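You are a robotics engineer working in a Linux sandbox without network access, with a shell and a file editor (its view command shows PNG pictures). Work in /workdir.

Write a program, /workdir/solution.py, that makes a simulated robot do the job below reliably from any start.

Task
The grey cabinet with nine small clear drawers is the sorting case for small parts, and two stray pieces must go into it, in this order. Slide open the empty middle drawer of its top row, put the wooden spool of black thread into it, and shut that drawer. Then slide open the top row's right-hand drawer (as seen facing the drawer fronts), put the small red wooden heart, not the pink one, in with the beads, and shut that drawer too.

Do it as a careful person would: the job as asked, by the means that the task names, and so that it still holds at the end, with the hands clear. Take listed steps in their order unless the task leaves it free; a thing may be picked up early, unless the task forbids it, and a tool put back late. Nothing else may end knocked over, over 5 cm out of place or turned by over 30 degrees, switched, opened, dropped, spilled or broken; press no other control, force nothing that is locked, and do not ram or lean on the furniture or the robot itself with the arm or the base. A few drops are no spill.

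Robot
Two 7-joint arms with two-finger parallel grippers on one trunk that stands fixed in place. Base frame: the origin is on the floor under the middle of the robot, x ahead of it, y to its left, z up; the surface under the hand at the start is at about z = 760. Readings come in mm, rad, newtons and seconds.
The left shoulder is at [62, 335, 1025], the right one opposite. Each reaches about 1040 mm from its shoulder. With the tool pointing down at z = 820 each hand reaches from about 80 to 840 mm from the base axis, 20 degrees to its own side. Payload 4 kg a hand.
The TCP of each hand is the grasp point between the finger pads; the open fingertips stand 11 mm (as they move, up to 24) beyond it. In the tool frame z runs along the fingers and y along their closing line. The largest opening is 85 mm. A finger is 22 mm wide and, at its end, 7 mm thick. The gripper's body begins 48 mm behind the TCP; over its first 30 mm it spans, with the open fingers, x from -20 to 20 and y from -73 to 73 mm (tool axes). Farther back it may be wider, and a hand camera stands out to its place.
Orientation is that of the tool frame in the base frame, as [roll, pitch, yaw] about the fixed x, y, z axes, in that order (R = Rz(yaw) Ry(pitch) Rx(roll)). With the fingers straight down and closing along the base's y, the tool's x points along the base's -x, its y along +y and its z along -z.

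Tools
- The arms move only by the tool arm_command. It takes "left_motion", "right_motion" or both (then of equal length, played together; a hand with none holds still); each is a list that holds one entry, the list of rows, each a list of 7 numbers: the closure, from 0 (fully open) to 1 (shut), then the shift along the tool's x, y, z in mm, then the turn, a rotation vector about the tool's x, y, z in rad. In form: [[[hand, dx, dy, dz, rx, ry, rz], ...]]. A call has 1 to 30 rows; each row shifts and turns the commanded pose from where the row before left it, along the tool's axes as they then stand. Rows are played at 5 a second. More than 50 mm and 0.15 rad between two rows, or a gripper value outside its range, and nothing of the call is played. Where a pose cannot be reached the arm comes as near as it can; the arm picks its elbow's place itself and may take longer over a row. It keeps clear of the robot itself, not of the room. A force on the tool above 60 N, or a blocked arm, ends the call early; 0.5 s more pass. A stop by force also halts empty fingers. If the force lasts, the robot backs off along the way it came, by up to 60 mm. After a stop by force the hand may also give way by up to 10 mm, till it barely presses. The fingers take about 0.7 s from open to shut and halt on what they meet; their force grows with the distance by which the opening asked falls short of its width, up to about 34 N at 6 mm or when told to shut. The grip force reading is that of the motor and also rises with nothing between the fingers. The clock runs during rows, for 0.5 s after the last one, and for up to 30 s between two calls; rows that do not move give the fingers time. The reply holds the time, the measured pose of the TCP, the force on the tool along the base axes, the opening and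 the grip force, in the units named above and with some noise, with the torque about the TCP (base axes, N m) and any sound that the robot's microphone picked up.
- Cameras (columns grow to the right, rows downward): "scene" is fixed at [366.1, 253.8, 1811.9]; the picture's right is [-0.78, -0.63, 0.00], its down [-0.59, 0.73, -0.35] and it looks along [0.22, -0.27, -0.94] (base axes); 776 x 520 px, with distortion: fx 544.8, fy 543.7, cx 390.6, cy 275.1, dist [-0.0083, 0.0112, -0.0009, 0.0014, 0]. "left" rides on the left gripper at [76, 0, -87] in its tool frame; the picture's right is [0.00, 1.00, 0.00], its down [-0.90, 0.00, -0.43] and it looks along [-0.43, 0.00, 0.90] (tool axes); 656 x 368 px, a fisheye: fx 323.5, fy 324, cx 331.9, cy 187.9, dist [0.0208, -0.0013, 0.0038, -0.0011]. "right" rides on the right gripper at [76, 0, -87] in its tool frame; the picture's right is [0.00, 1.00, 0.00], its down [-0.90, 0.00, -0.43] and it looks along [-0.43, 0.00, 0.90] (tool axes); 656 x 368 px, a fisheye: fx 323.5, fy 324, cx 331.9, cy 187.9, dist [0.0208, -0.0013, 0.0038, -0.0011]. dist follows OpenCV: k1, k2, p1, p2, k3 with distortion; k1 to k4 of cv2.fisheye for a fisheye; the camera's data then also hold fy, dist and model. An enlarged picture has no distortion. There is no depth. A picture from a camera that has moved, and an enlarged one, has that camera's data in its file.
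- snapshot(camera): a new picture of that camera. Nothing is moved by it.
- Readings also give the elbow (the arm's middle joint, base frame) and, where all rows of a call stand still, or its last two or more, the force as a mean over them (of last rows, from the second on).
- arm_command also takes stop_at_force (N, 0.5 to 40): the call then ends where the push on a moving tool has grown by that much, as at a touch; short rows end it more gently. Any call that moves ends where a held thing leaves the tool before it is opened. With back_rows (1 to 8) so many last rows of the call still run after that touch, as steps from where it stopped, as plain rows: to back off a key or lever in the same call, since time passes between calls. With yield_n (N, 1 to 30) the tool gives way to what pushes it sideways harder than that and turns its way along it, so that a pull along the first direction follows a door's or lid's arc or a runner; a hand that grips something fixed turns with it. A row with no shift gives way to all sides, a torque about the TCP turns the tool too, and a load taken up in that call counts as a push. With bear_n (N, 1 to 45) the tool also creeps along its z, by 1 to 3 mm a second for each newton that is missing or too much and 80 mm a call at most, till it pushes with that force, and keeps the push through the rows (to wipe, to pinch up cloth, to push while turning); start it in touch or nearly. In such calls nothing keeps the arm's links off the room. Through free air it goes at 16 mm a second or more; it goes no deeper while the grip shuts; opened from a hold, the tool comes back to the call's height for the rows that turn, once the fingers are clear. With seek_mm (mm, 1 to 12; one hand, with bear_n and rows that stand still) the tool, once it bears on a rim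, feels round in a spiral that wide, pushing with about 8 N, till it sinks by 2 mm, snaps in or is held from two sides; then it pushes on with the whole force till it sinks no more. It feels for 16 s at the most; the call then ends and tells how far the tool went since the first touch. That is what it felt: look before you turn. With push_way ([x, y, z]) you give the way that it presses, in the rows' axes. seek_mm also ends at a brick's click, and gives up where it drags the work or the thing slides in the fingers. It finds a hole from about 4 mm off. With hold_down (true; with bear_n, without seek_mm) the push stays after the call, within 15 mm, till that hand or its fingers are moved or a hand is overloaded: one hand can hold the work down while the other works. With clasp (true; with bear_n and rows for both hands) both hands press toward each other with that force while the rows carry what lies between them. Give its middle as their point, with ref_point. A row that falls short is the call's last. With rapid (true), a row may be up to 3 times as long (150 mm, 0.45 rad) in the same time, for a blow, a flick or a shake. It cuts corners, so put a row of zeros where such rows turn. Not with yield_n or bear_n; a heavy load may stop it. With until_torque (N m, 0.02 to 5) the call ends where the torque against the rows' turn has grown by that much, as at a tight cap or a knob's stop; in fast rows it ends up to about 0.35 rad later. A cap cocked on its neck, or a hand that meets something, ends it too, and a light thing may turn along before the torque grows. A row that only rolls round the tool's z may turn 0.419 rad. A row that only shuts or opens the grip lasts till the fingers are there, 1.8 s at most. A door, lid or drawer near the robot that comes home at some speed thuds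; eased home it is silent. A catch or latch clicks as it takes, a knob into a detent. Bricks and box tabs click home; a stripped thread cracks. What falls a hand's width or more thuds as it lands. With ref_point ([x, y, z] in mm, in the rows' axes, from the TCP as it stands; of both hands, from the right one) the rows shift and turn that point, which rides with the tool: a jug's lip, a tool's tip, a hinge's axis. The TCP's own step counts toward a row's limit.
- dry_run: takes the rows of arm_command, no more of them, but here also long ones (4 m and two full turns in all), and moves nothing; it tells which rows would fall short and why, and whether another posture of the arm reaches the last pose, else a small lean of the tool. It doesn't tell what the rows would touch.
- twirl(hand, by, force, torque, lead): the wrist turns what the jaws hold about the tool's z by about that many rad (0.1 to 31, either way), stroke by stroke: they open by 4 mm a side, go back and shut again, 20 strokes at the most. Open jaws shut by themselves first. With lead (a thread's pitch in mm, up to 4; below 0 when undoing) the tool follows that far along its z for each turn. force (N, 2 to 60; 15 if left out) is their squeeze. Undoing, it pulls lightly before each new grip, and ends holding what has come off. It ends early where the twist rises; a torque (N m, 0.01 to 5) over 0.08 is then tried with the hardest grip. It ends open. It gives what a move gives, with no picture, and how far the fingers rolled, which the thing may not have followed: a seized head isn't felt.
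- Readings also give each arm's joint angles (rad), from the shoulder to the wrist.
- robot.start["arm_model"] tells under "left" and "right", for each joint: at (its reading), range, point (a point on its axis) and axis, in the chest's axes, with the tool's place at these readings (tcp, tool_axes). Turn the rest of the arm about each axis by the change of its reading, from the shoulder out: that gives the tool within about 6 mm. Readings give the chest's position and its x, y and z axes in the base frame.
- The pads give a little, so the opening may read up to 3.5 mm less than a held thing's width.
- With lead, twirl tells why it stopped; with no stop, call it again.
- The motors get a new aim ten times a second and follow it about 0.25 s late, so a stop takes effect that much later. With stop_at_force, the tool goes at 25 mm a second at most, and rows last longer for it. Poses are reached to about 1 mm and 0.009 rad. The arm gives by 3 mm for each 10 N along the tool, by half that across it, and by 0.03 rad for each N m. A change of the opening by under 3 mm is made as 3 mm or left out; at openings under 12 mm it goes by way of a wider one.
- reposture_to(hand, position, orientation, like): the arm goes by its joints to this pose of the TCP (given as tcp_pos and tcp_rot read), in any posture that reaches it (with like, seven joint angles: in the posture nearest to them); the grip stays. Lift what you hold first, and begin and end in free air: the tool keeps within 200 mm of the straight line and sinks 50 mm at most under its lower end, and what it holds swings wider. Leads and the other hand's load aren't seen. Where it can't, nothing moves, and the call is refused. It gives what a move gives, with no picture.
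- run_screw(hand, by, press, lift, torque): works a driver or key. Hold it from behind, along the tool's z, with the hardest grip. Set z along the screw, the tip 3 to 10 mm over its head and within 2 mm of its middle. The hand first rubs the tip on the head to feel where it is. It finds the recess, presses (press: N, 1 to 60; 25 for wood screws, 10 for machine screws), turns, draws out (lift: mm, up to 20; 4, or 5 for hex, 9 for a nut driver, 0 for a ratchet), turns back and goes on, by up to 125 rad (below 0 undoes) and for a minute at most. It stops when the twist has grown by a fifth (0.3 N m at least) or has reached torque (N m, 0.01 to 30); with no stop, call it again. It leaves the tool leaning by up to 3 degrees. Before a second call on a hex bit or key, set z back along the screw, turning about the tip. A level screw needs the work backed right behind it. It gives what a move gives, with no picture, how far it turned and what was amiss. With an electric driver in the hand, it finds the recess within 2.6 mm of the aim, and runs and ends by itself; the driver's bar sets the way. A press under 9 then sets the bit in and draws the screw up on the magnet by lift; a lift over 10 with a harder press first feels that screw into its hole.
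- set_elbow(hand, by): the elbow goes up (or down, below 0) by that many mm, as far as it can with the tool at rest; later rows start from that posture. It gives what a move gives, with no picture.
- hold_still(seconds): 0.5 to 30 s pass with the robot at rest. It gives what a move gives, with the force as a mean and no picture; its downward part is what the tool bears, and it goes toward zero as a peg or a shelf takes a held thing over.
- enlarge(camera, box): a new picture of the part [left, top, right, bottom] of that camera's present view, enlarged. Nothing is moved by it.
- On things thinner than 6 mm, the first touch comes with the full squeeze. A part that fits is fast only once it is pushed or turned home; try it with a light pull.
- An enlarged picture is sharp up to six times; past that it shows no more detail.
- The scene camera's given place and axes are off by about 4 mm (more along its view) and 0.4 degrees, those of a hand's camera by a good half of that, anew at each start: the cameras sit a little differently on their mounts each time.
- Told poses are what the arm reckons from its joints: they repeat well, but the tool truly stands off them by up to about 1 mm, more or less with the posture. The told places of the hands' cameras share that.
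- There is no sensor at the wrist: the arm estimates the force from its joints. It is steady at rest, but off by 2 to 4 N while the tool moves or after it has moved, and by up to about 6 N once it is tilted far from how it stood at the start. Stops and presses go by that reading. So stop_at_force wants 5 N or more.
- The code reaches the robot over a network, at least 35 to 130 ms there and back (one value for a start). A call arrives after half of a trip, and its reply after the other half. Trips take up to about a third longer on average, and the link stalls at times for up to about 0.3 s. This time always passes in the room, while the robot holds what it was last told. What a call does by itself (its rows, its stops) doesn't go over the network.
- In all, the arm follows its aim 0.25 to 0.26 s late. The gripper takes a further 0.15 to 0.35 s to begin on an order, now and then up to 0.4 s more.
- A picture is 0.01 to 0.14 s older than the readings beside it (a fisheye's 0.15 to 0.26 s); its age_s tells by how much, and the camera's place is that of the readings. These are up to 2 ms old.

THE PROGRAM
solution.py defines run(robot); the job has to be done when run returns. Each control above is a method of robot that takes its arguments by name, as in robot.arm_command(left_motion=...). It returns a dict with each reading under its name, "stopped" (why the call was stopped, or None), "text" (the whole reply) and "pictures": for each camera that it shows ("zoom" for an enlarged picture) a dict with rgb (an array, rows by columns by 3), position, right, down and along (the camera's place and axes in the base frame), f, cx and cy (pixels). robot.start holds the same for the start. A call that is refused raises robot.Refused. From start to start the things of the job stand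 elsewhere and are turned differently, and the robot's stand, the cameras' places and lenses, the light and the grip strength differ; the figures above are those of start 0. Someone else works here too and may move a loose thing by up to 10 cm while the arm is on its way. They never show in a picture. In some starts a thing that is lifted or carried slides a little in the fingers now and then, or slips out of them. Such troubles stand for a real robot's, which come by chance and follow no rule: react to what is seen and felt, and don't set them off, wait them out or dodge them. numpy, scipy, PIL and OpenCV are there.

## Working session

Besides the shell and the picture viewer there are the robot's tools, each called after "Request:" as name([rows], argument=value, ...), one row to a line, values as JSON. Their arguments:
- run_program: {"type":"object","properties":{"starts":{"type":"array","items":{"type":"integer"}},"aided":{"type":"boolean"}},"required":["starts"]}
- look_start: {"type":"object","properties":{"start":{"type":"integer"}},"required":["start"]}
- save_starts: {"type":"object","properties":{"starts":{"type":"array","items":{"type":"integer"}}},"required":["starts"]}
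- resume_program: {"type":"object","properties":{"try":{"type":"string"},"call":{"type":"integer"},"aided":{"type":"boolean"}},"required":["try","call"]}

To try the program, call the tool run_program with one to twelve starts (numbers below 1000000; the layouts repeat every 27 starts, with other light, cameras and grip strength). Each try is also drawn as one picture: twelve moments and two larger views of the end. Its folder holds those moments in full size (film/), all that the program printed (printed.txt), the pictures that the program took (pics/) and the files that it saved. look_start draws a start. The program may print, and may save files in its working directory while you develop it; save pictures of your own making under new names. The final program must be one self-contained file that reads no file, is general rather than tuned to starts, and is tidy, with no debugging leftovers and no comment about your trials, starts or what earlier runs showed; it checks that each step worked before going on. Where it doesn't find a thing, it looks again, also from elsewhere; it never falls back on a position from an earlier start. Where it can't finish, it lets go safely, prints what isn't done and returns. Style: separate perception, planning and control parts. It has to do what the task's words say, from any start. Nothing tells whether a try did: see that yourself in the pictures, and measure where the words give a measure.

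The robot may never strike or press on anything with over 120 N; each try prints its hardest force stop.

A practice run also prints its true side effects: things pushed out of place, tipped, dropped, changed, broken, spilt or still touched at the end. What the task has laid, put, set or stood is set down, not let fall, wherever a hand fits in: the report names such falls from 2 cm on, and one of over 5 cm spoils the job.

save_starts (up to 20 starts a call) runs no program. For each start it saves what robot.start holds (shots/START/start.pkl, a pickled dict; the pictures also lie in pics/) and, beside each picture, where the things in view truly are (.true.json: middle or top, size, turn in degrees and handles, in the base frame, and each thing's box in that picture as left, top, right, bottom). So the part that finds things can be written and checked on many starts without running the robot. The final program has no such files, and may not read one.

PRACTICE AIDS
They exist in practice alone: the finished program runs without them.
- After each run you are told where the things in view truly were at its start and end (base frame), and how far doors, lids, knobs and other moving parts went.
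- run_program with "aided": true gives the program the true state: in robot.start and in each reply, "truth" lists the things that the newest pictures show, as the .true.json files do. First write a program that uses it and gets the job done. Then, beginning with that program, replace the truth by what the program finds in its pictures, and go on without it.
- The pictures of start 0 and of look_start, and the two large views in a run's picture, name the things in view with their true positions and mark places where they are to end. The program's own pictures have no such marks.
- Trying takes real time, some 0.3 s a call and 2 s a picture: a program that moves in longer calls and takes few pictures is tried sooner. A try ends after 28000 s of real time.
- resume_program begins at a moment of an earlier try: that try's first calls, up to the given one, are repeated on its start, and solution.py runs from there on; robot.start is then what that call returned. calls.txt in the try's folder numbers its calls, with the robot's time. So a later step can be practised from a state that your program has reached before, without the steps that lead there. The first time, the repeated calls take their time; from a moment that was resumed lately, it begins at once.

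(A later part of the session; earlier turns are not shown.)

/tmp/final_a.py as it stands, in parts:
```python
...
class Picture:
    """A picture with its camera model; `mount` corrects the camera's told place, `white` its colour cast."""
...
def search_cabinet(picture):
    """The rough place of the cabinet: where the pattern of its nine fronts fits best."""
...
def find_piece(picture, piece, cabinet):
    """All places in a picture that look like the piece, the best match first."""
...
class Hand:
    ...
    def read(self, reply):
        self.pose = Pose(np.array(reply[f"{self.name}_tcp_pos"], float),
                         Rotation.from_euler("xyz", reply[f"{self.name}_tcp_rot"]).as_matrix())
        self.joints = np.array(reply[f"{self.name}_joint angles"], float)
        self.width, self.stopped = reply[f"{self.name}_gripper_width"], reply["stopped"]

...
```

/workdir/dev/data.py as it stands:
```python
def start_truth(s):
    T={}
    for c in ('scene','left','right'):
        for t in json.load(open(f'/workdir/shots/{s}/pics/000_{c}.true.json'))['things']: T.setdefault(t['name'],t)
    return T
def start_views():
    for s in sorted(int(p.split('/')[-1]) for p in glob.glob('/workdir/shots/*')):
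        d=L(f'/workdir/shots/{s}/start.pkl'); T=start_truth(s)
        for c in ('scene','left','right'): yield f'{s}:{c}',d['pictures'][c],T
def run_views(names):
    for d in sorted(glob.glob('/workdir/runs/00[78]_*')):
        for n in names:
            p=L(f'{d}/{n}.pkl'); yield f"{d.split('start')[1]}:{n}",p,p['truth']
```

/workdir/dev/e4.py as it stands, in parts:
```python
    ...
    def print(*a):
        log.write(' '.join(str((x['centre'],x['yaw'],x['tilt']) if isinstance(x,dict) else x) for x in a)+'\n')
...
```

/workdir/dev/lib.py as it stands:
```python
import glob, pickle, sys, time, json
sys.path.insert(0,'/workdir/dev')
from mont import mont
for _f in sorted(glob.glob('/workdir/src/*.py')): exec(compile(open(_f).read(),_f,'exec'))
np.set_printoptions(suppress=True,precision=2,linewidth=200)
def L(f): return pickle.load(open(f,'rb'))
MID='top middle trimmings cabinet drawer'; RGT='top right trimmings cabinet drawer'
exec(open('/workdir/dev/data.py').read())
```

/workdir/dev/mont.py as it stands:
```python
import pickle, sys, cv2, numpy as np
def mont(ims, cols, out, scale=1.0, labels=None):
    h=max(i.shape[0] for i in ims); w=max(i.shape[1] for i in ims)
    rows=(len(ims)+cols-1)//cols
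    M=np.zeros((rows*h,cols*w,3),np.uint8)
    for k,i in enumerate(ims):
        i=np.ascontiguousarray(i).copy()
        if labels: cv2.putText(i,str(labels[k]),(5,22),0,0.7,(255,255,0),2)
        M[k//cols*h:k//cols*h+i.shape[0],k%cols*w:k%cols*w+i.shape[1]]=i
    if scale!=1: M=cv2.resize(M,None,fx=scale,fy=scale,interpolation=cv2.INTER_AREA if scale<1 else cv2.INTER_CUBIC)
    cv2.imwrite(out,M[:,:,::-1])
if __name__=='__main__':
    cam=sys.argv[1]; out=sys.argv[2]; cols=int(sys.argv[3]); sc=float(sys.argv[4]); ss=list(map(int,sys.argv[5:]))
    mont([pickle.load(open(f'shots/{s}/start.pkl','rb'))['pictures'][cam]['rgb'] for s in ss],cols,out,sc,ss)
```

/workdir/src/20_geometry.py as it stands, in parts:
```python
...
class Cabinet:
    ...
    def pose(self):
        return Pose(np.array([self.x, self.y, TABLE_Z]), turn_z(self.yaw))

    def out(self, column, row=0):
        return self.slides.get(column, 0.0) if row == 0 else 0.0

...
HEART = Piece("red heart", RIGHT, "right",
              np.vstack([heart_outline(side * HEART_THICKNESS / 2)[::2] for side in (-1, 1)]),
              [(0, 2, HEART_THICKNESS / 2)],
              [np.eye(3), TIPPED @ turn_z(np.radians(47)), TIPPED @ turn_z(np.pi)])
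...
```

Request:
run_program(starts=[152,153,154,155,156,157,158,159,160,161,162,163])

```text
start 152: the program ran to its end; ended at 283 s after 135 calls; force stops 0; side effects: none; picture: runs/026_start152/film.png
truly, at the start (base frame, mm): top middle trimmings cabinet drawer middle [850.0, 20.0, 929.0], slid to 0.0 (shut 0.0, open 117.0); thread spool middle [532.0, 223.0, 781.0], turned 78.0 degrees; top middle trimmings cabinet drawer inside top [852.0, 20.0, 913.0], turned -90.0 degrees; top right trimmings cabinet drawer middle [850.0, -96.0, 929.0], slid to 0.0 (shut 0.0, open 117.0); wooden heart middle [644.0, -158.0, 762.0], turned -122.0 degrees
truly, at the end (base frame, mm): top middle trimmings cabinet drawer middle [850.0, 16.0, 929.0], slid to 0.0 (shut 0.0, open 117.0); thread spool middle [841.0, 15.0, 934.0], turned 49.0 degrees; top right trimmings cabinet drawer middle [851.0, -100.0, 929.0], slid to 0.1 (shut 0.0, open 117.0); wooden heart middle [859.0, -93.0, 915.0], turned -136.0 degrees; top right trimmings cabinet drawer inside top [853.0, -100.0, 913.0], turned -89.0 degrees; length of yarn middle [676.0, 347.0, 768.0]; wooden star middle [720.0, -417.0, 762.0], turned -65.0 degrees; wooden heart middle [715.0, -466.0, 762.0], turned -40.0 degrees; leaf-patterned jar middle [631.0, 651.0, 827.0], turned 90.0 degrees; wooden star middle [720.0, -516.0, 762.0], turned -15.0 degrees; pearl flower middle [755.0, -316.0, 762.0], turned -22.0 degrees; pearl flower middle [755.0, -298.0, 762.0], turned -39.0 degrees; pearl flower middle [755.0, -280.0, 762.0], turned -56.0 degrees; pearl flower middle [775.0, -316.0, 762.0], turned 63.0 degrees; pearl flower middle [755.0, -262.0, 762.0], turned -73.0 degrees; pearl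 flower middle [775.0, -298.0, 762.0], turned 46.0 degrees
truly, parts that move: top middle trimmings cabinet drawer slides from 0 (shut) to 117 (open) mm: 0 at the start, 0 to 111.3 on the way, 0 at the end; top right trimmings cabinet drawer slides from 0 (shut) to 117 (open) mm: 0 at the start, 0 to 112 on the way, 0.1 at the end; top left trimmings cabinet drawer slides from 0 (shut) to 117 (open) mm: 0 at the start, 0 to 0 on the way, 0 at the end; banding wheel head turns from 0 (shut) to 360 (open) degrees: -0 at the start, -0 to -0 on the way, -0 at the end; glue gun switch slides from 0 (shut) to 13 (open) mm: 0 at the start, 0 to 0 on the way, 0 at the end; middle middle trimmings cabinet drawer slides from 0 (shut) to 117 (open) mm: 0 at the start, 0 to 0 on the way, 0 at the end; middle right trimmings cabinet drawer slides from 0 (shut) to 117 (open) mm: 0 at the start, 0 to 0 on the way, 0 at the end
Trouble: the red heart slipped out of the right hand.
Done: both pieces are in their drawers, and the drawers are shut.

start 153: the program ran to its end; ended at 245 s after 119 calls; force stops 0; side effects: none; picture: runs/026_start153/film.png
truly, at the start (base frame, mm): top middle trimmings cabinet drawer middle [850.0, -30.0, 929.0], slid to 0.0 (shut 0.0, open 117.0); thread spool middle [461.0, 283.0, 781.0], turned -158.0 degrees; top right trimmings cabinet drawer middle [850.0, -146.0, 929.0], slid to 0.0 (shut 0.0, open 117.0); wooden heart middle [489.0, -173.0, 762.0], turned -146.0 degrees; top right trimmings cabinet drawer inside top [851.0, -146.0, 913.0], turned -90.0 degrees
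truly, at the end (base frame, mm): top middle trimmings cabinet drawer middle [846.0, -32.0, 929.0], slid to 0.0 (shut 0.0, open 117.0); thread spool middle [840.0, -32.0, 934.0], turned 142.0 degrees; top right trimmings cabinet drawer middle [848.0, -148.0, 929.0], slid to 0.0 (shut 0.0, open 117.0); wooden heart middle [854.0, -145.0, 915.0], turned -132.0 degrees; top right trimmings cabinet drawer inside top [850.0, -148.0, 913.0], turned -89.0 degrees; leaf-patterned jar middle [631.0, 601.0, 827.0], turned 90.0 degrees; length of yarn middle [676.0, 297.0, 768.0]; wooden star middle [720.0, -467.0, 762.0], turned -65.0 degrees; wooden heart middle [715.0, -516.0, 762.0], turned -40.0 degrees; pearl flower middle [755.0, -366.0, 762.0], turned -22.0 degrees; pearl flower middle [755.0, -348.0, 762.0], turned -39.0 degrees; pearl flower middle [755.0, -330.0, 762.0], turned -56.0 degrees; pearl flower middle [755.0, -312.0, 762.0], turned -73.0 degrees; pearl flower middle [775.0, -366.0, 762.0], turned 63.0 degrees; pearl flower middle [755.0, -294.0, 762.0], turned -90.0 degrees; wooden star middle [720.0, -566.0, 762.0], turned -15.0 degrees
truly, parts that move: top middle trimmings cabinet drawer slides from 0 (shut) to 117 (open) mm: 0 at the start, 0 to 112.1 on the way, 0 at the end; top right trimmings cabinet drawer slides from 0 (shut) to 117 (open) mm: 0 at the start, 0 to 111.7 on the way, 0 at the end; top left trimmings cabinet drawer slides from 0 (shut) to 117 (open) mm: 0 at the start, 0 to 0 on the way, 0 at the end; banding wheel head turns from 0 (shut) to 360 (open) degrees: -0 at the start, -0 to -0 on the way, -0 at the end; middle middle trimmings cabinet drawer slides from 0 (shut) to 117 (open) mm: 0 at the start, 0 to 0 on the way, 0 at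 the end; middle right trimmings cabinet drawer slides from 0 (shut) to 117 (open) mm: 0 at the start, 0 to 0 on the way, 0 at the end
Done: both pieces are in their drawers, and the drawers are shut.

start 154: the program ran to its end; ended at 277 s after 135 calls; force stops 0; side effects: none; picture: runs/026_start154/film.png
truly, at the start (base frame, mm): top middle trimmings cabinet drawer middle [800.0, 70.0, 929.0], slid to 0.0 (shut 0.0, open 117.0); thread spool middle [568.0, 65.0, 781.0], turned 63.0 degrees; top middle trimmings cabinet drawer inside top [801.0, 70.0, 913.0], turned -90.0 degrees; top right trimmings cabinet drawer middle [800.0, -46.0, 929.0], slid to 0.0 (shut 0.0, open 117.0); wooden heart middle [615.0, -272.0, 762.0], turned -67.0 degrees; top right trimmings cabinet drawer inside top [801.0, -46.0, 913.0], turned -90.0 degrees
truly, at the end (base frame, mm): top middle trimmings cabinet drawer middle [797.0, 70.0, 929.0], slid to 0.0 (shut 0.0, open 117.0); thread spool middle [790.0, 69.0, 934.0], turned 63.0 degrees; top middle trimmings cabinet drawer inside top [799.0, 70.0, 913.0], turned -90.0 degrees; top right trimmings cabinet drawer middle [797.0, -46.0, 929.0], slid to 0.0 (shut 0.0, open 117.0); wooden heart middle [807.0, -51.0, 915.0], turned 47.0 degrees; top right trimmings cabinet drawer inside top [798.0, -46.0, 913.0], turned -90.0 degrees; length of yarn middle [626.0, 397.0, 768.0]; wooden heart middle [665.0, -415.0, 762.0], turned -40.0 degrees; wooden star middle [670.0, -366.0, 762.0], turned -65.0 degrees; wooden star middle [671.0, -465.0, 762.0], turned -15.0 degrees; wooden bead middle [749.0, 222.0, 922.0], turned -90.0 degrees; wooden bead middle [748.0, 198.0, 922.0], turned -90.0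 degrees; pearl flower middle [705.0, -266.0, 762.0], turned -22.0 degrees; wooden bead middle [774.0, 211.0, 922.0], turned -90.0 degrees; pearl flower middle [705.0, -248.0, 762.0], turned -39.0 degrees; wooden bead middle [748.0, 174.0, 922.0], turned -90.0 degrees
truly, parts that move: top middle trimmings cabinet drawer slides from 0 (shut) to 117 (open) mm: 0 at the start, 0 to 112.2 on the way, 0 at the end; top right trimmings cabinet drawer slides from 0 (shut) to 117 (open) mm: 0 at the start, 0 to 110.7 on the way, 0 at the end; top left trimmings cabinet drawer slides from 0 (shut) to 117 (open) mm: 0 at the start, 0 to 0 on the way, 0 at the end; middle left trimmings cabinet drawer slides from 0 (shut) to 117 (open) mm: 0 at the start, 0 to 0 on the way, 0 at the end; glue gun switch slides from 0 (shut) to 13 (open) mm: 0 at the start, 0 to 0 on the way, 0 at the end; bottom middle trimmings cabinet drawer slides from 0 (shut) to 117 (open) mm: 0 at the start, 0 to 0 on the way, 0 at the end; middle middle trimmings cabinet drawer slides from 0 (shut) to 117 (open) mm: 0 at the start, 0 to 0 on the way, 0 at the end; middle right trimmings cabinet drawer slides from 0 (shut) to 117 (open) mm: 0 at the start, 0 to 0 on the way, 0 at the end
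Trouble: the fingers missed the red heart.
Done: both pieces are in their drawers, and the drawers are shut.

start 155: the program ran to its end; ended at 269 s after 120 calls; force stops 0; side effects: none; picture: runs/026_start155/film.png
truly, at the start (base frame, mm): top middle trimmings cabinet drawer middle [850.0, -30.0, 929.0], slid to 0.0 (shut 0.0, open 117.0); thread spool middle [645.0, 303.0, 781.0], turned 72.0 degrees; top right trimmings cabinet drawer middle [850.0, -146.0, 929.0], slid to 0.0 (shut 0.0, open 117.0); wooden heart middle [595.0, -181.0, 762.0], turned -132.0 degrees; top right trimmings cabinet drawer inside top [851.0, -146.0, 913.0], turned -90.0 degrees
truly, at the end (base frame, mm): top middle trimmings cabinet drawer middle [847.0, -30.0, 929.0], slid to 0.0 (shut 0.0, open 117.0); thread spool middle [839.0, -30.0, 934.0], turned 73.0 degrees; top middle trimmings cabinet drawer inside top [849.0, -30.0, 913.0], turned -90.0 degrees; top right trimmings cabinet drawer middle [847.0, -146.0, 929.0], slid to 0.0 (shut 0.0, open 117.0); wooden heart middle [854.0, -141.0, 915.0], turned -133.0 degrees; top right trimmings cabinet drawer inside top [849.0, -146.0, 913.0], turned -90.0 degrees; leaf-patterned jar middle [631.0, 601.0, 827.0], turned 90.0 degrees; length of yarn middle [676.0, 296.0, 768.0]; wooden star middle [720.0, -467.0, 762.0], turned -65.0 degrees; wooden heart middle [715.0, -516.0, 762.0], turned -40.0 degrees; pearl flower middle [755.0, -366.0, 762.0], turned -22.0 degrees; pearl flower middle [755.0, -348.0, 762.0], turned -39.0 degrees; pearl flower middle [755.0, -330.0, 762.0], turned -56.0 degrees; pearl flower middle [755.0, -312.0, 762.0], turned -73.0 degrees; pearl flower middle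 [775.0, -366.0, 762.0], turned 63.0 degrees; pearl flower middle [755.0, -294.0, 762.0], turned -90.0 degrees
truly, parts that move: top middle trimmings cabinet drawer slides from 0 (shut) to 117 (open) mm: 0 at the start, 0 to 111.4 on the way, 0 at the end; top right trimmings cabinet drawer slides from 0 (shut) to 117 (open) mm: 0 at the start, 0 to 111.7 on the way, 0 at the end; top left trimmings cabinet drawer slides from 0 (shut) to 117 (open) mm: 0 at the start, 0 to 0 on the way, 0 at the end; banding wheel head turns from 0 (shut) to 360 (open) degrees: -0 at the start, -0 to -0 on the way, -0 at the end; middle middle trimmings cabinet drawer slides from 0 (shut) to 117 (open) mm: 0 at the start, 0 to 0 on the way, 0 at the end; bottom left trimmings cabinet drawer slides from 0 (shut) to 117 (open) mm: 0 at the start, 0 to 0 on the way, 0 at the end; middle right trimmings cabinet drawer slides from 0 (shut) to 117 (open) mm: 0 at the start, 0 to 0 on the way, 0 at the end
Done: both pieces are in their drawers, and the drawers are shut.

start 156: the program ran to its end; ended at 266 s after 123 calls; force stops 0; side effects: none; picture: runs/026_start156/film.png
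truly, at the start (base frame, mm): top middle trimmings cabinet drawer middle [850.0, 20.0, 929.0], slid to 0.0 (shut 0.0, open 117.0); thread spool middle [628.0, 55.0, 781.0], turned -116.0 degrees; top middle trimmings cabinet drawer inside top [852.0, 20.0, 913.0], turned -90.0 degrees; top right trimmings cabinet drawer middle [850.0, -96.0, 929.0], slid to 0.0 (shut 0.0, open 117.0); wooden heart middle [684.0, -235.0, 762.0], turned 49.0 degrees
truly, at the end (base frame, mm): top middle trimmings cabinet drawer middle [848.0, 20.0, 929.0], slid to 0.0 (shut 0.0, open 117.0); thread spool middle [839.0, 22.0, 934.0], turned -115.0 degrees; top middle trimmings cabinet drawer inside top [849.0, 20.0, 913.0], turned -90.0 degrees; top right trimmings cabinet drawer middle [848.0, -96.0, 929.0], slid to 0.1 (shut 0.0, open 117.0); wooden heart middle [858.0, -90.0, 915.0], turned 131.0 degrees; top right trimmings cabinet drawer inside top [849.0, -96.0, 913.0], turned -90.0 degrees; length of yarn middle [676.0, 347.0, 768.0]; wooden star middle [720.0, -417.0, 762.0], turned -65.0 degrees; wooden heart middle [715.0, -466.0, 762.0], turned -40.0 degrees; wooden star middle [720.0, -516.0, 762.0], turned -15.0 degrees; leaf-patterned jar middle [631.0, 651.0, 827.0], turned 90.0 degrees; pearl flower middle [755.0, -316.0, 762.0], turned -22.0 degrees; pearl flower middle [755.0, -298.0, 762.0], turned -39.0 degrees; pearl flower middle [755.0, -280.0, 762.0], turned -56.0 degrees; pearl flower middle [775.0, -316.0, 762.0], turned 63.0 degrees; pearl flower middle [755.0, -262.0, 762.0], turned -73.0 degrees
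truly, parts that move: top middle trimmings cabinet drawer slides from 0 (shut) to 117 (open) mm: 0 at the start, 0 to 111.6 on the way, 0 at the end; top right trimmings cabinet drawer slides from 0 (shut) to 117 (open) mm: 0 at the start, 0 to 111.4 on the way, 0.1 at the end; top left trimmings cabinet drawer slides from 0 (shut) to 117 (open) mm: 0 at the start, 0 to 0 on the way, 0 at the end; banding wheel head turns from 0 (shut) to 360 (open) degrees: -0 at the start, -0 to -0 on the way, -0 at the end; middle left trimmings cabinet drawer slides from 0 (shut) to 117 (open) mm: 0 at the start, 0 to 0 on the way, 0 at the end; middle middle trimmings cabinet drawer slides from 0 (shut) to 117 (open) mm: 0 at the start, 0 to 0 on the way, 0 at the end; middle right trimmings cabinet drawer slides from 0 (shut) to 117 (open) mm: 0 at the start, 0 to 0 on the way, 0 at the end
Done: both pieces are in their drawers, and the drawers are shut.

start 157: the program ran to its end; ended at 290 s after 136 calls; force stops 0; side effects: none; picture: runs/026_start157/film.png
truly, at the start (base frame, mm): top middle trimmings cabinet drawer middle [800.0, 20.0, 929.0], slid to 0.0 (shut 0.0, open 117.0); thread spool middle [570.0, -22.0, 781.0], turned -48.0 degrees; top middle trimmings cabinet drawer inside top [802.0, 20.0, 913.0], turned -90.0 degrees; top right trimmings cabinet drawer middle [800.0, -96.0, 929.0], slid to 0.0 (shut 0.0, open 117.0); wooden heart middle [617.0, -294.0, 762.0], turned -66.0 degrees; top right trimmings cabinet drawer inside top [801.0, -96.0, 913.0], turned -90.0 degrees
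truly, at the end (base frame, mm): top middle trimmings cabinet drawer middle [797.0, 20.0, 929.0], slid to 0.0 (shut 0.0, open 117.0); thread spool middle [787.0, 18.0, 934.0], turned -47.0 degrees; top middle trimmings cabinet drawer inside top [799.0, 20.0, 913.0], turned -90.0 degrees; top right trimmings cabinet drawer middle [797.0, -96.0, 929.0], slid to 0.0 (shut 0.0, open 117.0); wooden heart middle [808.0, -101.0, 915.0], turned 48.0 degrees; top right trimmings cabinet drawer inside top [798.0, -96.0, 913.0], turned -90.0 degrees; length of yarn middle [626.0, 347.0, 768.0]; wooden star middle [670.0, -417.0, 762.0], turned -65.0 degrees; wooden heart middle [665.0, -466.0, 762.0], turned -40.0 degrees; wooden star middle [670.0, -516.0, 762.0], turned -15.0 degrees; pearl flower middle [705.0, -316.0, 762.0], turned -22.0 degrees; pearl flower middle [705.0, -298.0, 762.0], turned -39.0 degrees; leaf-patterned jar middle [581.0, 651.0, 827.0], turned 90.0 degrees; pearl flower middle [705.0, -280.0, 762.0], turned -56.0 degrees; pearl flower middle [725.0, -316.0, 762.0], turned 63.0 degrees; pearl flower middle [725.0, -298.0, 762.0], turned 46.0 degrees
truly, parts that move: top middle trimmings cabinet drawer slides from 0 (shut) to 117 (open) mm: 0 at the start, 0 to 111.2 on the way, 0 at the end; top right trimmings cabinet drawer slides from 0 (shut) to 117 (open) mm: 0 at the start, 0 to 111.5 on the way, 0 at the end; top left trimmings cabinet drawer slides from 0 (shut) to 117 (open) mm: 0 at the start, 0 to 0 on the way, 0 at the end; middle left trimmings cabinet drawer slides from 0 (shut) to 117 (open) mm: 0 at the start, 0 to 0 on the way, 0 at the end; banding wheel head turns from 0 (shut) to 360 (open) degrees: -0 at the start, -0 to -0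 on the way, -0 at the end; bottom middle trimmings cabinet drawer slides from 0 (shut) to 117 (open) mm: 0 at the start, 0 to 0 on the way, 0 at the end; middle middle trimmings cabinet drawer slides from 0 (shut) to 117 (open) mm: 0 at the start, 0 to 0 on the way, 0 at the end; middle right trimmings cabinet drawer slides from 0 (shut) to 117 (open) mm: 0 at the start, 0 to 0 on the way, 0 at the end
Trouble: the fingers missed the red heart.
Done: both pieces are in their drawers, and the drawers are shut.

start 158: the program ran to its end; ended at 275 s after 122 calls; force stops 0; side effects: none; picture: runs/026_start158/film.png
truly, at the start (base frame, mm): top middle trimmings cabinet drawer middle [850.0, 20.0, 929.0], slid to 0.0 (shut 0.0, open 117.0); thread spool middle [626.0, 56.0, 781.0], turned 94.0 degrees; top right trimmings cabinet drawer middle [850.0, -96.0, 929.0], slid to 0.0 (shut 0.0, open 117.0); wooden heart middle [620.0, -197.0, 762.0], turned 115.0 degrees
truly, at the end (base frame, mm): top middle trimmings cabinet drawer middle [848.0, 21.0, 929.0], slid to 0.0 (shut 0.0, open 117.0); thread spool middle [841.0, 19.0, 934.0], turned 95.0 degrees; top middle trimmings cabinet drawer inside top [850.0, 21.0, 913.0], turned -90.0 degrees; top right trimmings cabinet drawer middle [848.0, -95.0, 929.0], slid to 0.1 (shut 0.0, open 117.0); wooden heart middle [861.0, -90.0, 915.0], turned 132.0 degrees; top right trimmings cabinet drawer inside top [850.0, -95.0, 913.0], turned -90.0 degrees; length of yarn middle [676.0, 347.0, 768.0]; wooden star middle [720.0, -417.0, 762.0], turned -65.0 degrees; wooden heart middle [715.0, -466.0, 762.0], turned -40.0 degrees; wooden star middle [720.0, -516.0, 762.0], turned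 -15.0 degrees; leaf-patterned jar middle [631.0, 651.0, 827.0], turned 90.0 degrees; pearl flower middle [755.0, -316.0, 762.0], turned -22.0 degrees; pearl flower middle [755.0, -298.0, 762.0], turned -39.0 degrees; pearl flower middle [755.0, -280.0, 762.0], turned -56.0 degrees; pearl flower middle [775.0, -316.0, 762.0], turned 63.0 degrees; pearl flower middle [755.0, -262.0, 762.0], turned -73.0 degrees
truly, parts that move: top middle trimmings cabinet drawer slides from 0 (shut) to 117 (open) mm: 0 at the start, 0 to 111.8 on the way, 0 at the end; top right trimmings cabinet drawer slides from 0 (shut) to 117 (open) mm: 0 at the start, 0 to 112.1 on the way, 0.1 at the end; top left trimmings cabinet drawer slides from 0 (shut) to 117 (open) mm: 0 at the start, 0 to 0 on the way, 0 at the end; banding wheel head turns from 0 (shut) to 360 (open) degrees: -0 at the start, -0 to -0 on the way, -0 at the end; glue gun switch slides from 0 (shut) to 13 (open) mm: 0 at the start, 0 to 0 on the way, 0 at the end; middle middle trimmings cabinet drawer slides from 0 (shut) to 117 (open) mm: 0 at the start, 0 to 0 on the way, 0 at the end; middle left trimmings cabinet drawer slides from 0 (shut) to 117 (open) mm: 0 at the start, 0 to 0 on the way, 0 at the end; middle right trimmings cabinet drawer slides from 0 (shut) to 117 (open) mm: 0 at the start, 0 to 0 on the way, 0 at the end
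Done: both pieces are in their drawers, and the drawers are shut.

start 159: the program ran to its end; ended at 246 s after 119 calls; force stops 0; side effects: none; picture: runs/026_start159/film.png
truly, at the start (base frame, mm): top middle trimmings cabinet drawer middle [850.0, 20.0, 929.0], slid to 0.0 (shut 0.0, open 117.0); thread spool middle [522.0, 138.0, 781.0], turned 57.0 degrees; top right trimmings cabinet drawer middle [850.0, -96.0, 929.0], slid to 0.0 (shut 0.0, open 117.0); wooden heart middle [658.0, -202.0, 762.0], turned 4.0 degrees
truly, at the end (base frame, mm): top middle trimmings cabinet drawer middle [849.0, 17.0, 929.0], slid to 0.0 (shut 0.0, open 117.0); thread spool middle [840.0, 16.0, 934.0], turned 46.0 degrees; top middle trimmings cabinet drawer inside top [851.0, 17.0, 913.0], turned -88.0 degrees; top right trimmings cabinet drawer middle [852.0, -99.0, 929.0], slid to 0.0 (shut 0.0, open 117.0); wooden heart middle [865.0, -105.0, 915.0], turned 49.0 degrees; top right trimmings cabinet drawer inside top [854.0, -99.0, 913.0], turned -88.0 degrees; length of yarn middle [676.0, 347.0, 768.0]; wooden star middle [720.0, -416.0, 762.0], turned -65.0 degrees; wooden heart middle [715.0, -465.0, 762.0], turned -40.0 degrees; leaf-patterned jar middle [631.0, 651.0, 827.0], turned 90.0 degrees; wooden star middle [721.0, -515.0, 762.0], turned -15.0 degrees; pearl flower middle [755.0, -316.0, 762.0], turned -22.0 degrees; pearl flower middle [755.0, -298.0, 762.0], turned -39.0 degrees; pearl flower middle [755.0, -280.0, 762.0], turned -56.0 degrees; pearl flower middle [775.0, -316.0, 762.0], turned 63.0 degrees; pearl flower middle [755.0, -262.0, 762.0], turned -73.0 degrees
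truly, parts that move: top middle trimmings cabinet drawer slides from 0 (shut) to 117 (open) mm: 0 at the start, 0 to 111.5 on the way, 0 at the end; top right trimmings cabinet drawer slides from 0 (shut) to 117 (open) mm: 0 at the start, 0 to 113.2 on the way, 0 at the end; top left trimmings cabinet drawer slides from 0 (shut) to 117 (open) mm: 0 at the start, 0 to 0 on the way, 0 at the end; banding wheel head turns from 0 (shut) to 360 (open) degrees: -0 at the start, -0 to -0 on the way, -0 at the end; middle left trimmings cabinet drawer slides from 0 (shut) to 117 (open) mm: 0 at the start, 0 to 0 on the way, 0 at the end; middle middle trimmings cabinet drawer slides from 0 (shut) to 117 (open) mm: 0 at the start, 0 to 0 on the way, 0 at the end; middle right trimmings cabinet drawer slides from 0 (shut) to 117 (open) mm: 0 at the start, 0 to 0 on the way, 0 at the end
Done: both pieces are in their drawers, and the drawers are shut.

start 160: the program ran to its end; ended at 267 s after 120 calls; force stops 0; side effects: none; picture: runs/026_start160/film.png
truly, at the start (base frame, mm): top middle trimmings cabinet drawer middle [900.0, 20.0, 929.0], slid to 0.0 (shut 0.0, open 117.0); thread spool middle [576.0, 40.0, 781.0], turned -1.0 degrees; top right trimmings cabinet drawer middle [900.0, -96.0, 929.0], slid to 0.0 (shut 0.0, open 117.0); wooden heart middle [687.0, -242.0, 762.0], turned -143.0 degrees
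truly, at the end (base frame, mm): top middle trimmings cabinet drawer middle [901.0, 18.0, 929.0], slid to 0.0 (shut 0.0, open 117.0); thread spool middle [894.0, 17.0, 934.0], turned -1.0 degrees; top middle trimmings cabinet drawer inside top [902.0, 18.0, 913.0], turned -89.0 degrees; top right trimmings cabinet drawer middle [903.0, -98.0, 929.0], slid to 0.0 (shut 0.0, open 117.0); wooden heart middle [909.0, -94.0, 915.0], turned -136.0 degrees; top right trimmings cabinet drawer inside top [904.0, -98.0, 913.0], turned -89.0 degrees; length of yarn middle [726.0, 347.0, 768.0]; wooden star middle [770.0, -417.0, 762.0], turned -65.0 degrees; wooden heart middle [765.0, -466.0, 762.0], turned -40.0 degrees; leaf-patterned jar middle [681.0, 651.0, 827.0], turned 90.0 degrees; wooden star middle [770.0, -516.0, 762.0], turned -15.0 degrees; pearl flower middle [805.0, -316.0, 762.0], turned -22.0 degrees; pearl flower middle [805.0, -298.0, 762.0], turned -39.0 degrees; pearl flower middle [805.0, -280.0, 762.0], turned -56.0 degrees; pearl flower middle [825.0, -316.0, 762.0], turned 63.0 degrees; pearl flower middle [805.0, -262.0, 762.0], turned -73.0 degrees
truly, parts that move: top middle trimmings cabinet drawer slides from 0 (shut) to 117 (open) mm: 0 at the start, 0 to 112.4 on the way, 0 at the end; top right trimmings cabinet drawer slides from 0 (shut) to 117 (open) mm: 0 at the start, 0 to 112 on the way, 0 at the end; middle middle trimmings cabinet drawer slides from 0 (shut) to 117 (open) mm: 0 at the start, 0 to 0 on the way, 0 at the end; middle right trimmings cabinet drawer slides from 0 (shut) to 117 (open) mm: 0 at the start, 0 to 0 on the way, 0 at the end
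Done: both pieces are in their drawers, and the drawers are shut.

start 161: the program ran to its end; ended at 292 s after 140 calls; force stops 0; side effects: none; picture: runs/026_start161/film.png
truly, at the start (base frame, mm): top middle trimmings cabinet drawer middle [850.0, 70.0, 929.0], slid to 0.0 (shut 0.0, open 117.0); thread spool middle [471.0, 138.0, 781.0], turned 97.0 degrees; top right trimmings cabinet drawer middle [850.0, -46.0, 929.0], slid to 0.0 (shut 0.0, open 117.0); wooden heart middle [439.0, -77.0, 762.0], turned -106.0 degrees
truly, at the end (base frame, mm): top middle trimmings cabinet drawer middle [846.0, 69.0, 929.0], slid to 0.0 (shut 0.0, open 117.0); thread spool middle [838.0, 68.0, 934.0], turned 82.0 degrees; top middle trimmings cabinet drawer inside top [848.0, 69.0, 913.0], turned -90.0 degrees; top right trimmings cabinet drawer middle [846.0, -47.0, 929.0], slid to 0.0 (shut 0.0, open 117.0); wooden heart middle [847.0, -41.0, 915.0], turned -131.0 degrees; length of yarn middle [676.0, 397.0, 768.0]; wooden heart middle [715.0, -416.0, 762.0], turned -40.0 degrees; wooden star middle [720.0, -367.0, 762.0], turned -65.0 degrees; wooden star middle [720.0, -466.0, 762.0], turned -15.0 degrees; wooden bead middle [796.0, 221.0, 922.0], turned -90.0 degrees; pearl flower middle [755.0, -266.0, 762.0], turned -22.0 degrees; wooden bead middle [796.0, 197.0, 922.0], turned -90.0 degrees; pearl flower middle [755.0, -248.0, 762.0], turned -39.0 degrees; leaf-patterned jar middle [631.0, 701.0, 827.0], turned 90.0 degrees; pearl flower middle [775.0, -266.0, 762.0], turned 63.0 degrees; wooden bead middle [822.0, 211.0, 922.0], turned -90.0 degrees
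truly, parts that move: top middle trimmings cabinet drawer slides from 0 (shut) to 117 (open) mm: 0 at the start, 0 to 111.9 on the way, 0 at the end; top right trimmings cabinet drawer slides from 0 (shut) to 117 (open) mm: 0 at the start, 0 to 111.3 on the way, 0 at the end; top left trimmings cabinet drawer slides from 0 (shut) to 117 (open) mm: 0 at the start, 0 to 0 on the way, 0 at the end; middle left trimmings cabinet drawer slides from 0 (shut) to 117 (open) mm: 0 at the start, 0 to 0 on the way, 0 at the end; glue gun switch slides from 0 (shut) to 13 (open) mm: 0 at the start, 0 to 0 on the way, 0 at the end; middle middle trimmings cabinet drawer slides from 0 (shut) to 117 (open) mm: 0 at the start, 0 to 0 on the way, 0 at the end; middle right trimmings cabinet drawer slides from 0 (shut) to 117 (open) mm: 0 at the start, 0 to 0 on the way, 0 at the end
Trouble: the red heart slipped out of the right hand.
Done: both pieces are in their drawers, and the drawers are shut.

start 162: the program ran to its end; ended at 376 s after 179 calls; force stops 0; side effects: none; picture: runs/026_start162/film.png
truly, at the start (base frame, mm): top middle trimmings cabinet drawer middle [800.0, 70.0, 929.0], slid to 0.0 (shut 0.0, open 117.0); thread spool middle [433.0, 295.0, 781.0], turned -65.0 degrees; top middle trimmings cabinet drawer inside top [802.0, 70.0, 913.0], turned -90.0 degrees; top right trimmings cabinet drawer middle [800.0, -46.0, 929.0], slid to 0.0 (shut 0.0, open 117.0); wooden heart middle [639.0, -158.0, 762.0], turned -17.0 degrees; top right trimmings cabinet drawer inside top [801.0, -46.0, 913.0], turned -90.0 degrees
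truly, at the end (base frame, mm): top middle trimmings cabinet drawer middle [792.0, 70.0, 929.0], slid to 0.0 (shut 0.0, open 117.0); thread spool middle [785.0, 71.0, 934.0], turned -138.0 degrees; top middle trimmings cabinet drawer inside top [794.0, 70.0, 913.0], turned -90.0 degrees; top right trimmings cabinet drawer middle [792.0, -46.0, 929.0], slid to 0.0 (shut 0.0, open 117.0); wooden heart middle [799.0, -41.0, 915.0], turned 132.0 degrees; top right trimmings cabinet drawer inside top [794.0, -46.0, 913.0], turned -90.0 degrees; length of yarn middle [626.0, 397.0, 768.0]; wooden heart middle [665.0, -416.0, 762.0], turned -40.0 degrees; wooden star middle [670.0, -367.0, 762.0], turned -65.0 degrees; wooden star middle [670.0, -466.0, 762.0], turned -15.0 degrees; wooden bead middle [743.0, 222.0, 922.0], turned -90.0 degrees; wooden bead middle [743.0, 198.0, 922.0], turned -90.0 degrees; pearl flower middle [705.0, -266.0, 762.0], turned -22.0 degrees; wooden bead middle [769.0, 211.0, 922.0], turned -90.0 degrees; wooden bead middle [743.0, 174.0, 922.0], turned -90.0 degrees; pearl flower middle [705.0, -248.0, 762.0], turned -39.0 degrees
truly, parts that move: top middle trimmings cabinet drawer slides from 0 (shut) to 117 (open) mm: 0 at the start, 0 to 112 on the way, 0 at the end; top right trimmings cabinet drawer slides from 0 (shut) to 117 (open) mm: 0 at the start, 0 to 111.1 on the way, 0 at the end; top left trimmings cabinet drawer slides from 0 (shut) to 117 (open) mm: 0 at the start, 0 to 0 on the way, 0 at the end; middle left trimmings cabinet drawer slides from 0 (shut) to 117 (open) mm: 0 at the start, 0 to 0 on the way, 0 at the end; glue gun switch slides from 0 (shut) to 13 (open) mm: 0 at the start, 0 to 0 on the way, 0 at the end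; middle middle trimmings cabinet drawer slides from 0 (shut) to 117 (open) mm: 0 at the start, 0 to 0 on the way, 0 at the end; middle right trimmings cabinet drawer slides from 0 (shut) to 117 (open) mm: 0 at the start, 0 to 0.1 on the way, 0 at the end
Trouble: the red heart slipped out of the right hand.
Trouble: the fingers missed the red heart.
Done: both pieces are in their drawers, and the drawers are shut.

start 163: the program ran to its end; ended at 242 s after 123 calls; force stops 0; side effects: none; picture: runs/026_start163/film.png
truly, at the start (base frame, mm): top middle trimmings cabinet drawer middle [800.0, 20.0, 929.0], slid to 0.0 (shut 0.0, open 117.0); thread spool middle [606.0, 225.0, 781.0], turned -46.0 degrees; top middle trimmings cabinet drawer inside top [801.0, 20.0, 913.0], turned -90.0 degrees; top right trimmings cabinet drawer middle [800.0, -96.0, 929.0], slid to 0.0 (shut 0.0, open 117.0); wooden heart middle [399.0, -135.0, 762.0], turned -72.0 degrees; top right trimmings cabinet drawer inside top [801.0, -96.0, 913.0], turned -90.0 degrees; wooden bead middle [750.0, -132.0, 922.0], turned -90.0 degrees; wooden bead middle [750.0, -60.0, 922.0], turned -90.0 degrees; wooden bead middle [776.0, -122.0, 922.0], turned -90.0 degrees
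truly, at the end (base frame, mm): top middle trimmings cabinet drawer middle [796.0, 19.0, 929.0], slid to 0.0 (shut 0.0, open 117.0); thread spool middle [787.0, 18.0, 934.0], turned -45.0 degrees; top middle trimmings cabinet drawer inside top [798.0, 19.0, 913.0], turned -90.0 degrees; top right trimmings cabinet drawer middle [797.0, -97.0, 929.0], slid to 0.0 (shut 0.0, open 117.0); wooden heart middle [803.0, -102.0, 915.0], turned -47.0 degrees; top right trimmings cabinet drawer inside top [798.0, -97.0, 913.0], turned -90.0 degrees; length of yarn middle [634.0, 344.0, 769.0]; wooden star middle [670.0, -416.0, 762.0], turned -65.0 degrees; wooden heart middle [665.0, -465.0, 762.0], turned -40.0 degrees; wooden star middle [671.0, -515.0, 762.0], turned -15.0 degrees; pearl flower middle [705.0, -316.0, 762.0], turned -22.0 degrees; pearl flower middle [705.0, -298.0, 762.0], turned -39.0 degrees; leaf-patterned jar middle [581.0, 651.0, 827.0], turned 90.0 degrees; pearl flower middle [705.0, -280.0, 762.0], turned -56.0 degrees; pearl flower middle [725.0, -316.0, 762.0], turned 63.0 degrees; pearl flower middle [725.0, -298.0, 762.0], turned 46.0 degrees
truly, parts that move: top middle trimmings cabinet drawer slides from 0 (shut) to 117 (open) mm: 0 at the start, 0 to 111.1 on the way, 0 at the end; top right trimmings cabinet drawer slides from 0 (shut) to 117 (open) mm: 0 at the start, 0 to 110.3 on the way, 0 at the end; top left trimmings cabinet drawer slides from 0 (shut) to 117 (open) mm: 0 at the start, 0 to 0 on the way, 0 at the end; middle left trimmings cabinet drawer slides from 0 (shut) to 117 (open) mm: 0 at the start, 0 to 0 on the way, 0 at the end; banding wheel head turns from 0 (shut) to 360 (open) degrees: -0 at the start, -0 to -0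 on the way, -0 at the end; glue gun switch slides from 0 (shut) to 13 (open) mm: 0 at the start, 0 to 0 on the way, 0 at the end; middle middle trimmings cabinet drawer slides from 0 (shut) to 117 (open) mm: 0 at the start, 0 to 0 on the way, 0 at the end; bottom left trimmings cabinet drawer slides from 0 (shut) to 117 (open) mm: 0 at the start, 0 to 0 on the way, 0 at the end
Done: both pieces are in their drawers, and the drawers are shut.
```

View /workdir/runs/026_start162/film.png

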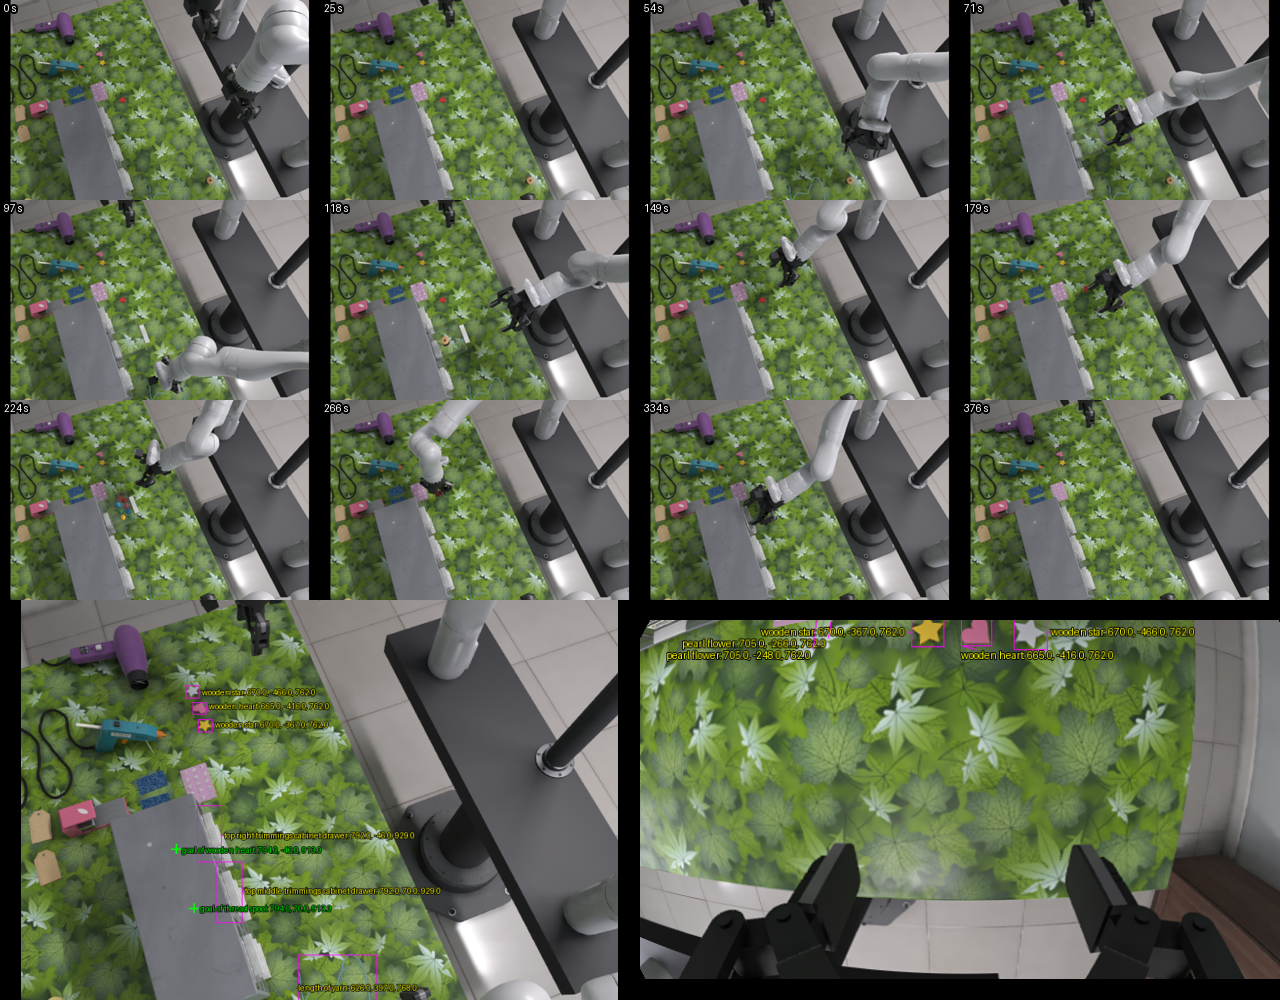

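```bash
cd /workdir && ls runs/026_start154/pics | tr '\n' ' '; cat runs/026_start154/pics/$(ls runs/026_start154/pics | grep json | tail -1) | head -c 900; echo; grep -c . runs/026_start154/calls.txt; tail -3 runs/026_start154/calls.txt
```

```text
000_left.json 000_left.png 000_right.json 000_right.png 000_scene.json 000_scene.png 003_left.json 003_left.png 008_right.json 008_right.png 014_left.json 014_left.png 019_right.json 019_right.png 025_left.json 025_left.png 029_left.json 029_left.png 039_right.json 039_right.png 053_right.json 053_right.png 068_left.json 068_left.png 072_left.json 072_left.png 084_left.json 084_left.png 090_right.json 090_right.png 095_right.json 095_right.png 106_right.json 106_right.png 110_right.json 110_right.png 122_right.json 122_right.png 126_right.json 126_right.png 144_right.json 144_right.png 148_right.json 148_right.png 159_right.json 159_right.png 163_left.json 163_left.png {"position": [560.7, 72.0, 1096.1], "right": [-0.0061, -1.0, -0.0021], "down": [-0.8442, 0.0063, -0.5359], "along": [0.5359, -0.0014, -0.8443], "f": 323.5, "cx": 331.9, "cy": 187.9, "fy": 324.0, "dist": [0.0208, -0.0013, 0.0038, -0.0011], "model": "fisheye", "age_s": 0.174}
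135
133 272.5 s hold_still
134 272.5 s snapshot
135 276.8 s arm_command
```

```bash
cd /workdir && cat > dev/t29.py <<'E'
exec(open('/workdir/dev/lib.py').read())
import os
for run in sys.argv[1:]:
    def load(f):
        d=json.load(open(f)); d['rgb']=cv2.imread(f[:-5]+'.png')[:,:,::-1].copy(); return d
    fs=sorted(f for f in glob.glob(run+'/pics/*.json') if not f.endswith('.true.json') and not os.path.basename(f).startswith('000'))
    cab=search_cabinet(Picture(load(fs[2]))); out=[]
    for f in fs[4:]:
        p=Picture(load(f))
        if 'scene' in f: continue
        s=[x for x in find_piece(p,HEART,cab) if x.match>0.8 and np.linalg.norm(x.pose.p-p.pose.p)<330]
        if s: out.append(f"{os.path.basename(f)[:3]}:{s[0].pose.p[:2].round().astype(int).tolist()}")
    print(run,*out)
E
python3 dev/t29.py runs/026_start{154,157,162,152,161}; cat runs/026_start1{52,61,62}/printed.txt
```

```text
runs/026_start154 090:[614, -274] 110:[615, -274] 122:[627, -191] 126:[626, -190]
runs/026_start157 090:[617, -295] 110:[618, -296] 122:[658, -231] 126:[658, -229]
runs/026_start162 089:[639, -157] 092:[635, -160] 105:[609, -203] 124:[611, -204] 137:[647, -169] 155:[644, -172]
runs/026_start152 089:[644, -159] 092:[644, -159] 105:[567, -340] 127:[567, -341]
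runs/026_start161 049:[439, -78] 093:[443, -75] 112:[443, -74] 126:[616, -199] 129:[617, -200]
Trouble: the red heart slipped out of the right hand.
Done: both pieces are in their drawers, and the drawers are shut.
Trouble: the red heart slipped out of the right hand.
Done: both pieces are in their drawers, and the drawers are shut.
Trouble: the red heart slipped out of the right hand.
Trouble: the fingers missed the red heart.
Done: both pieces are in their drawers, and the drawers are shut.
```

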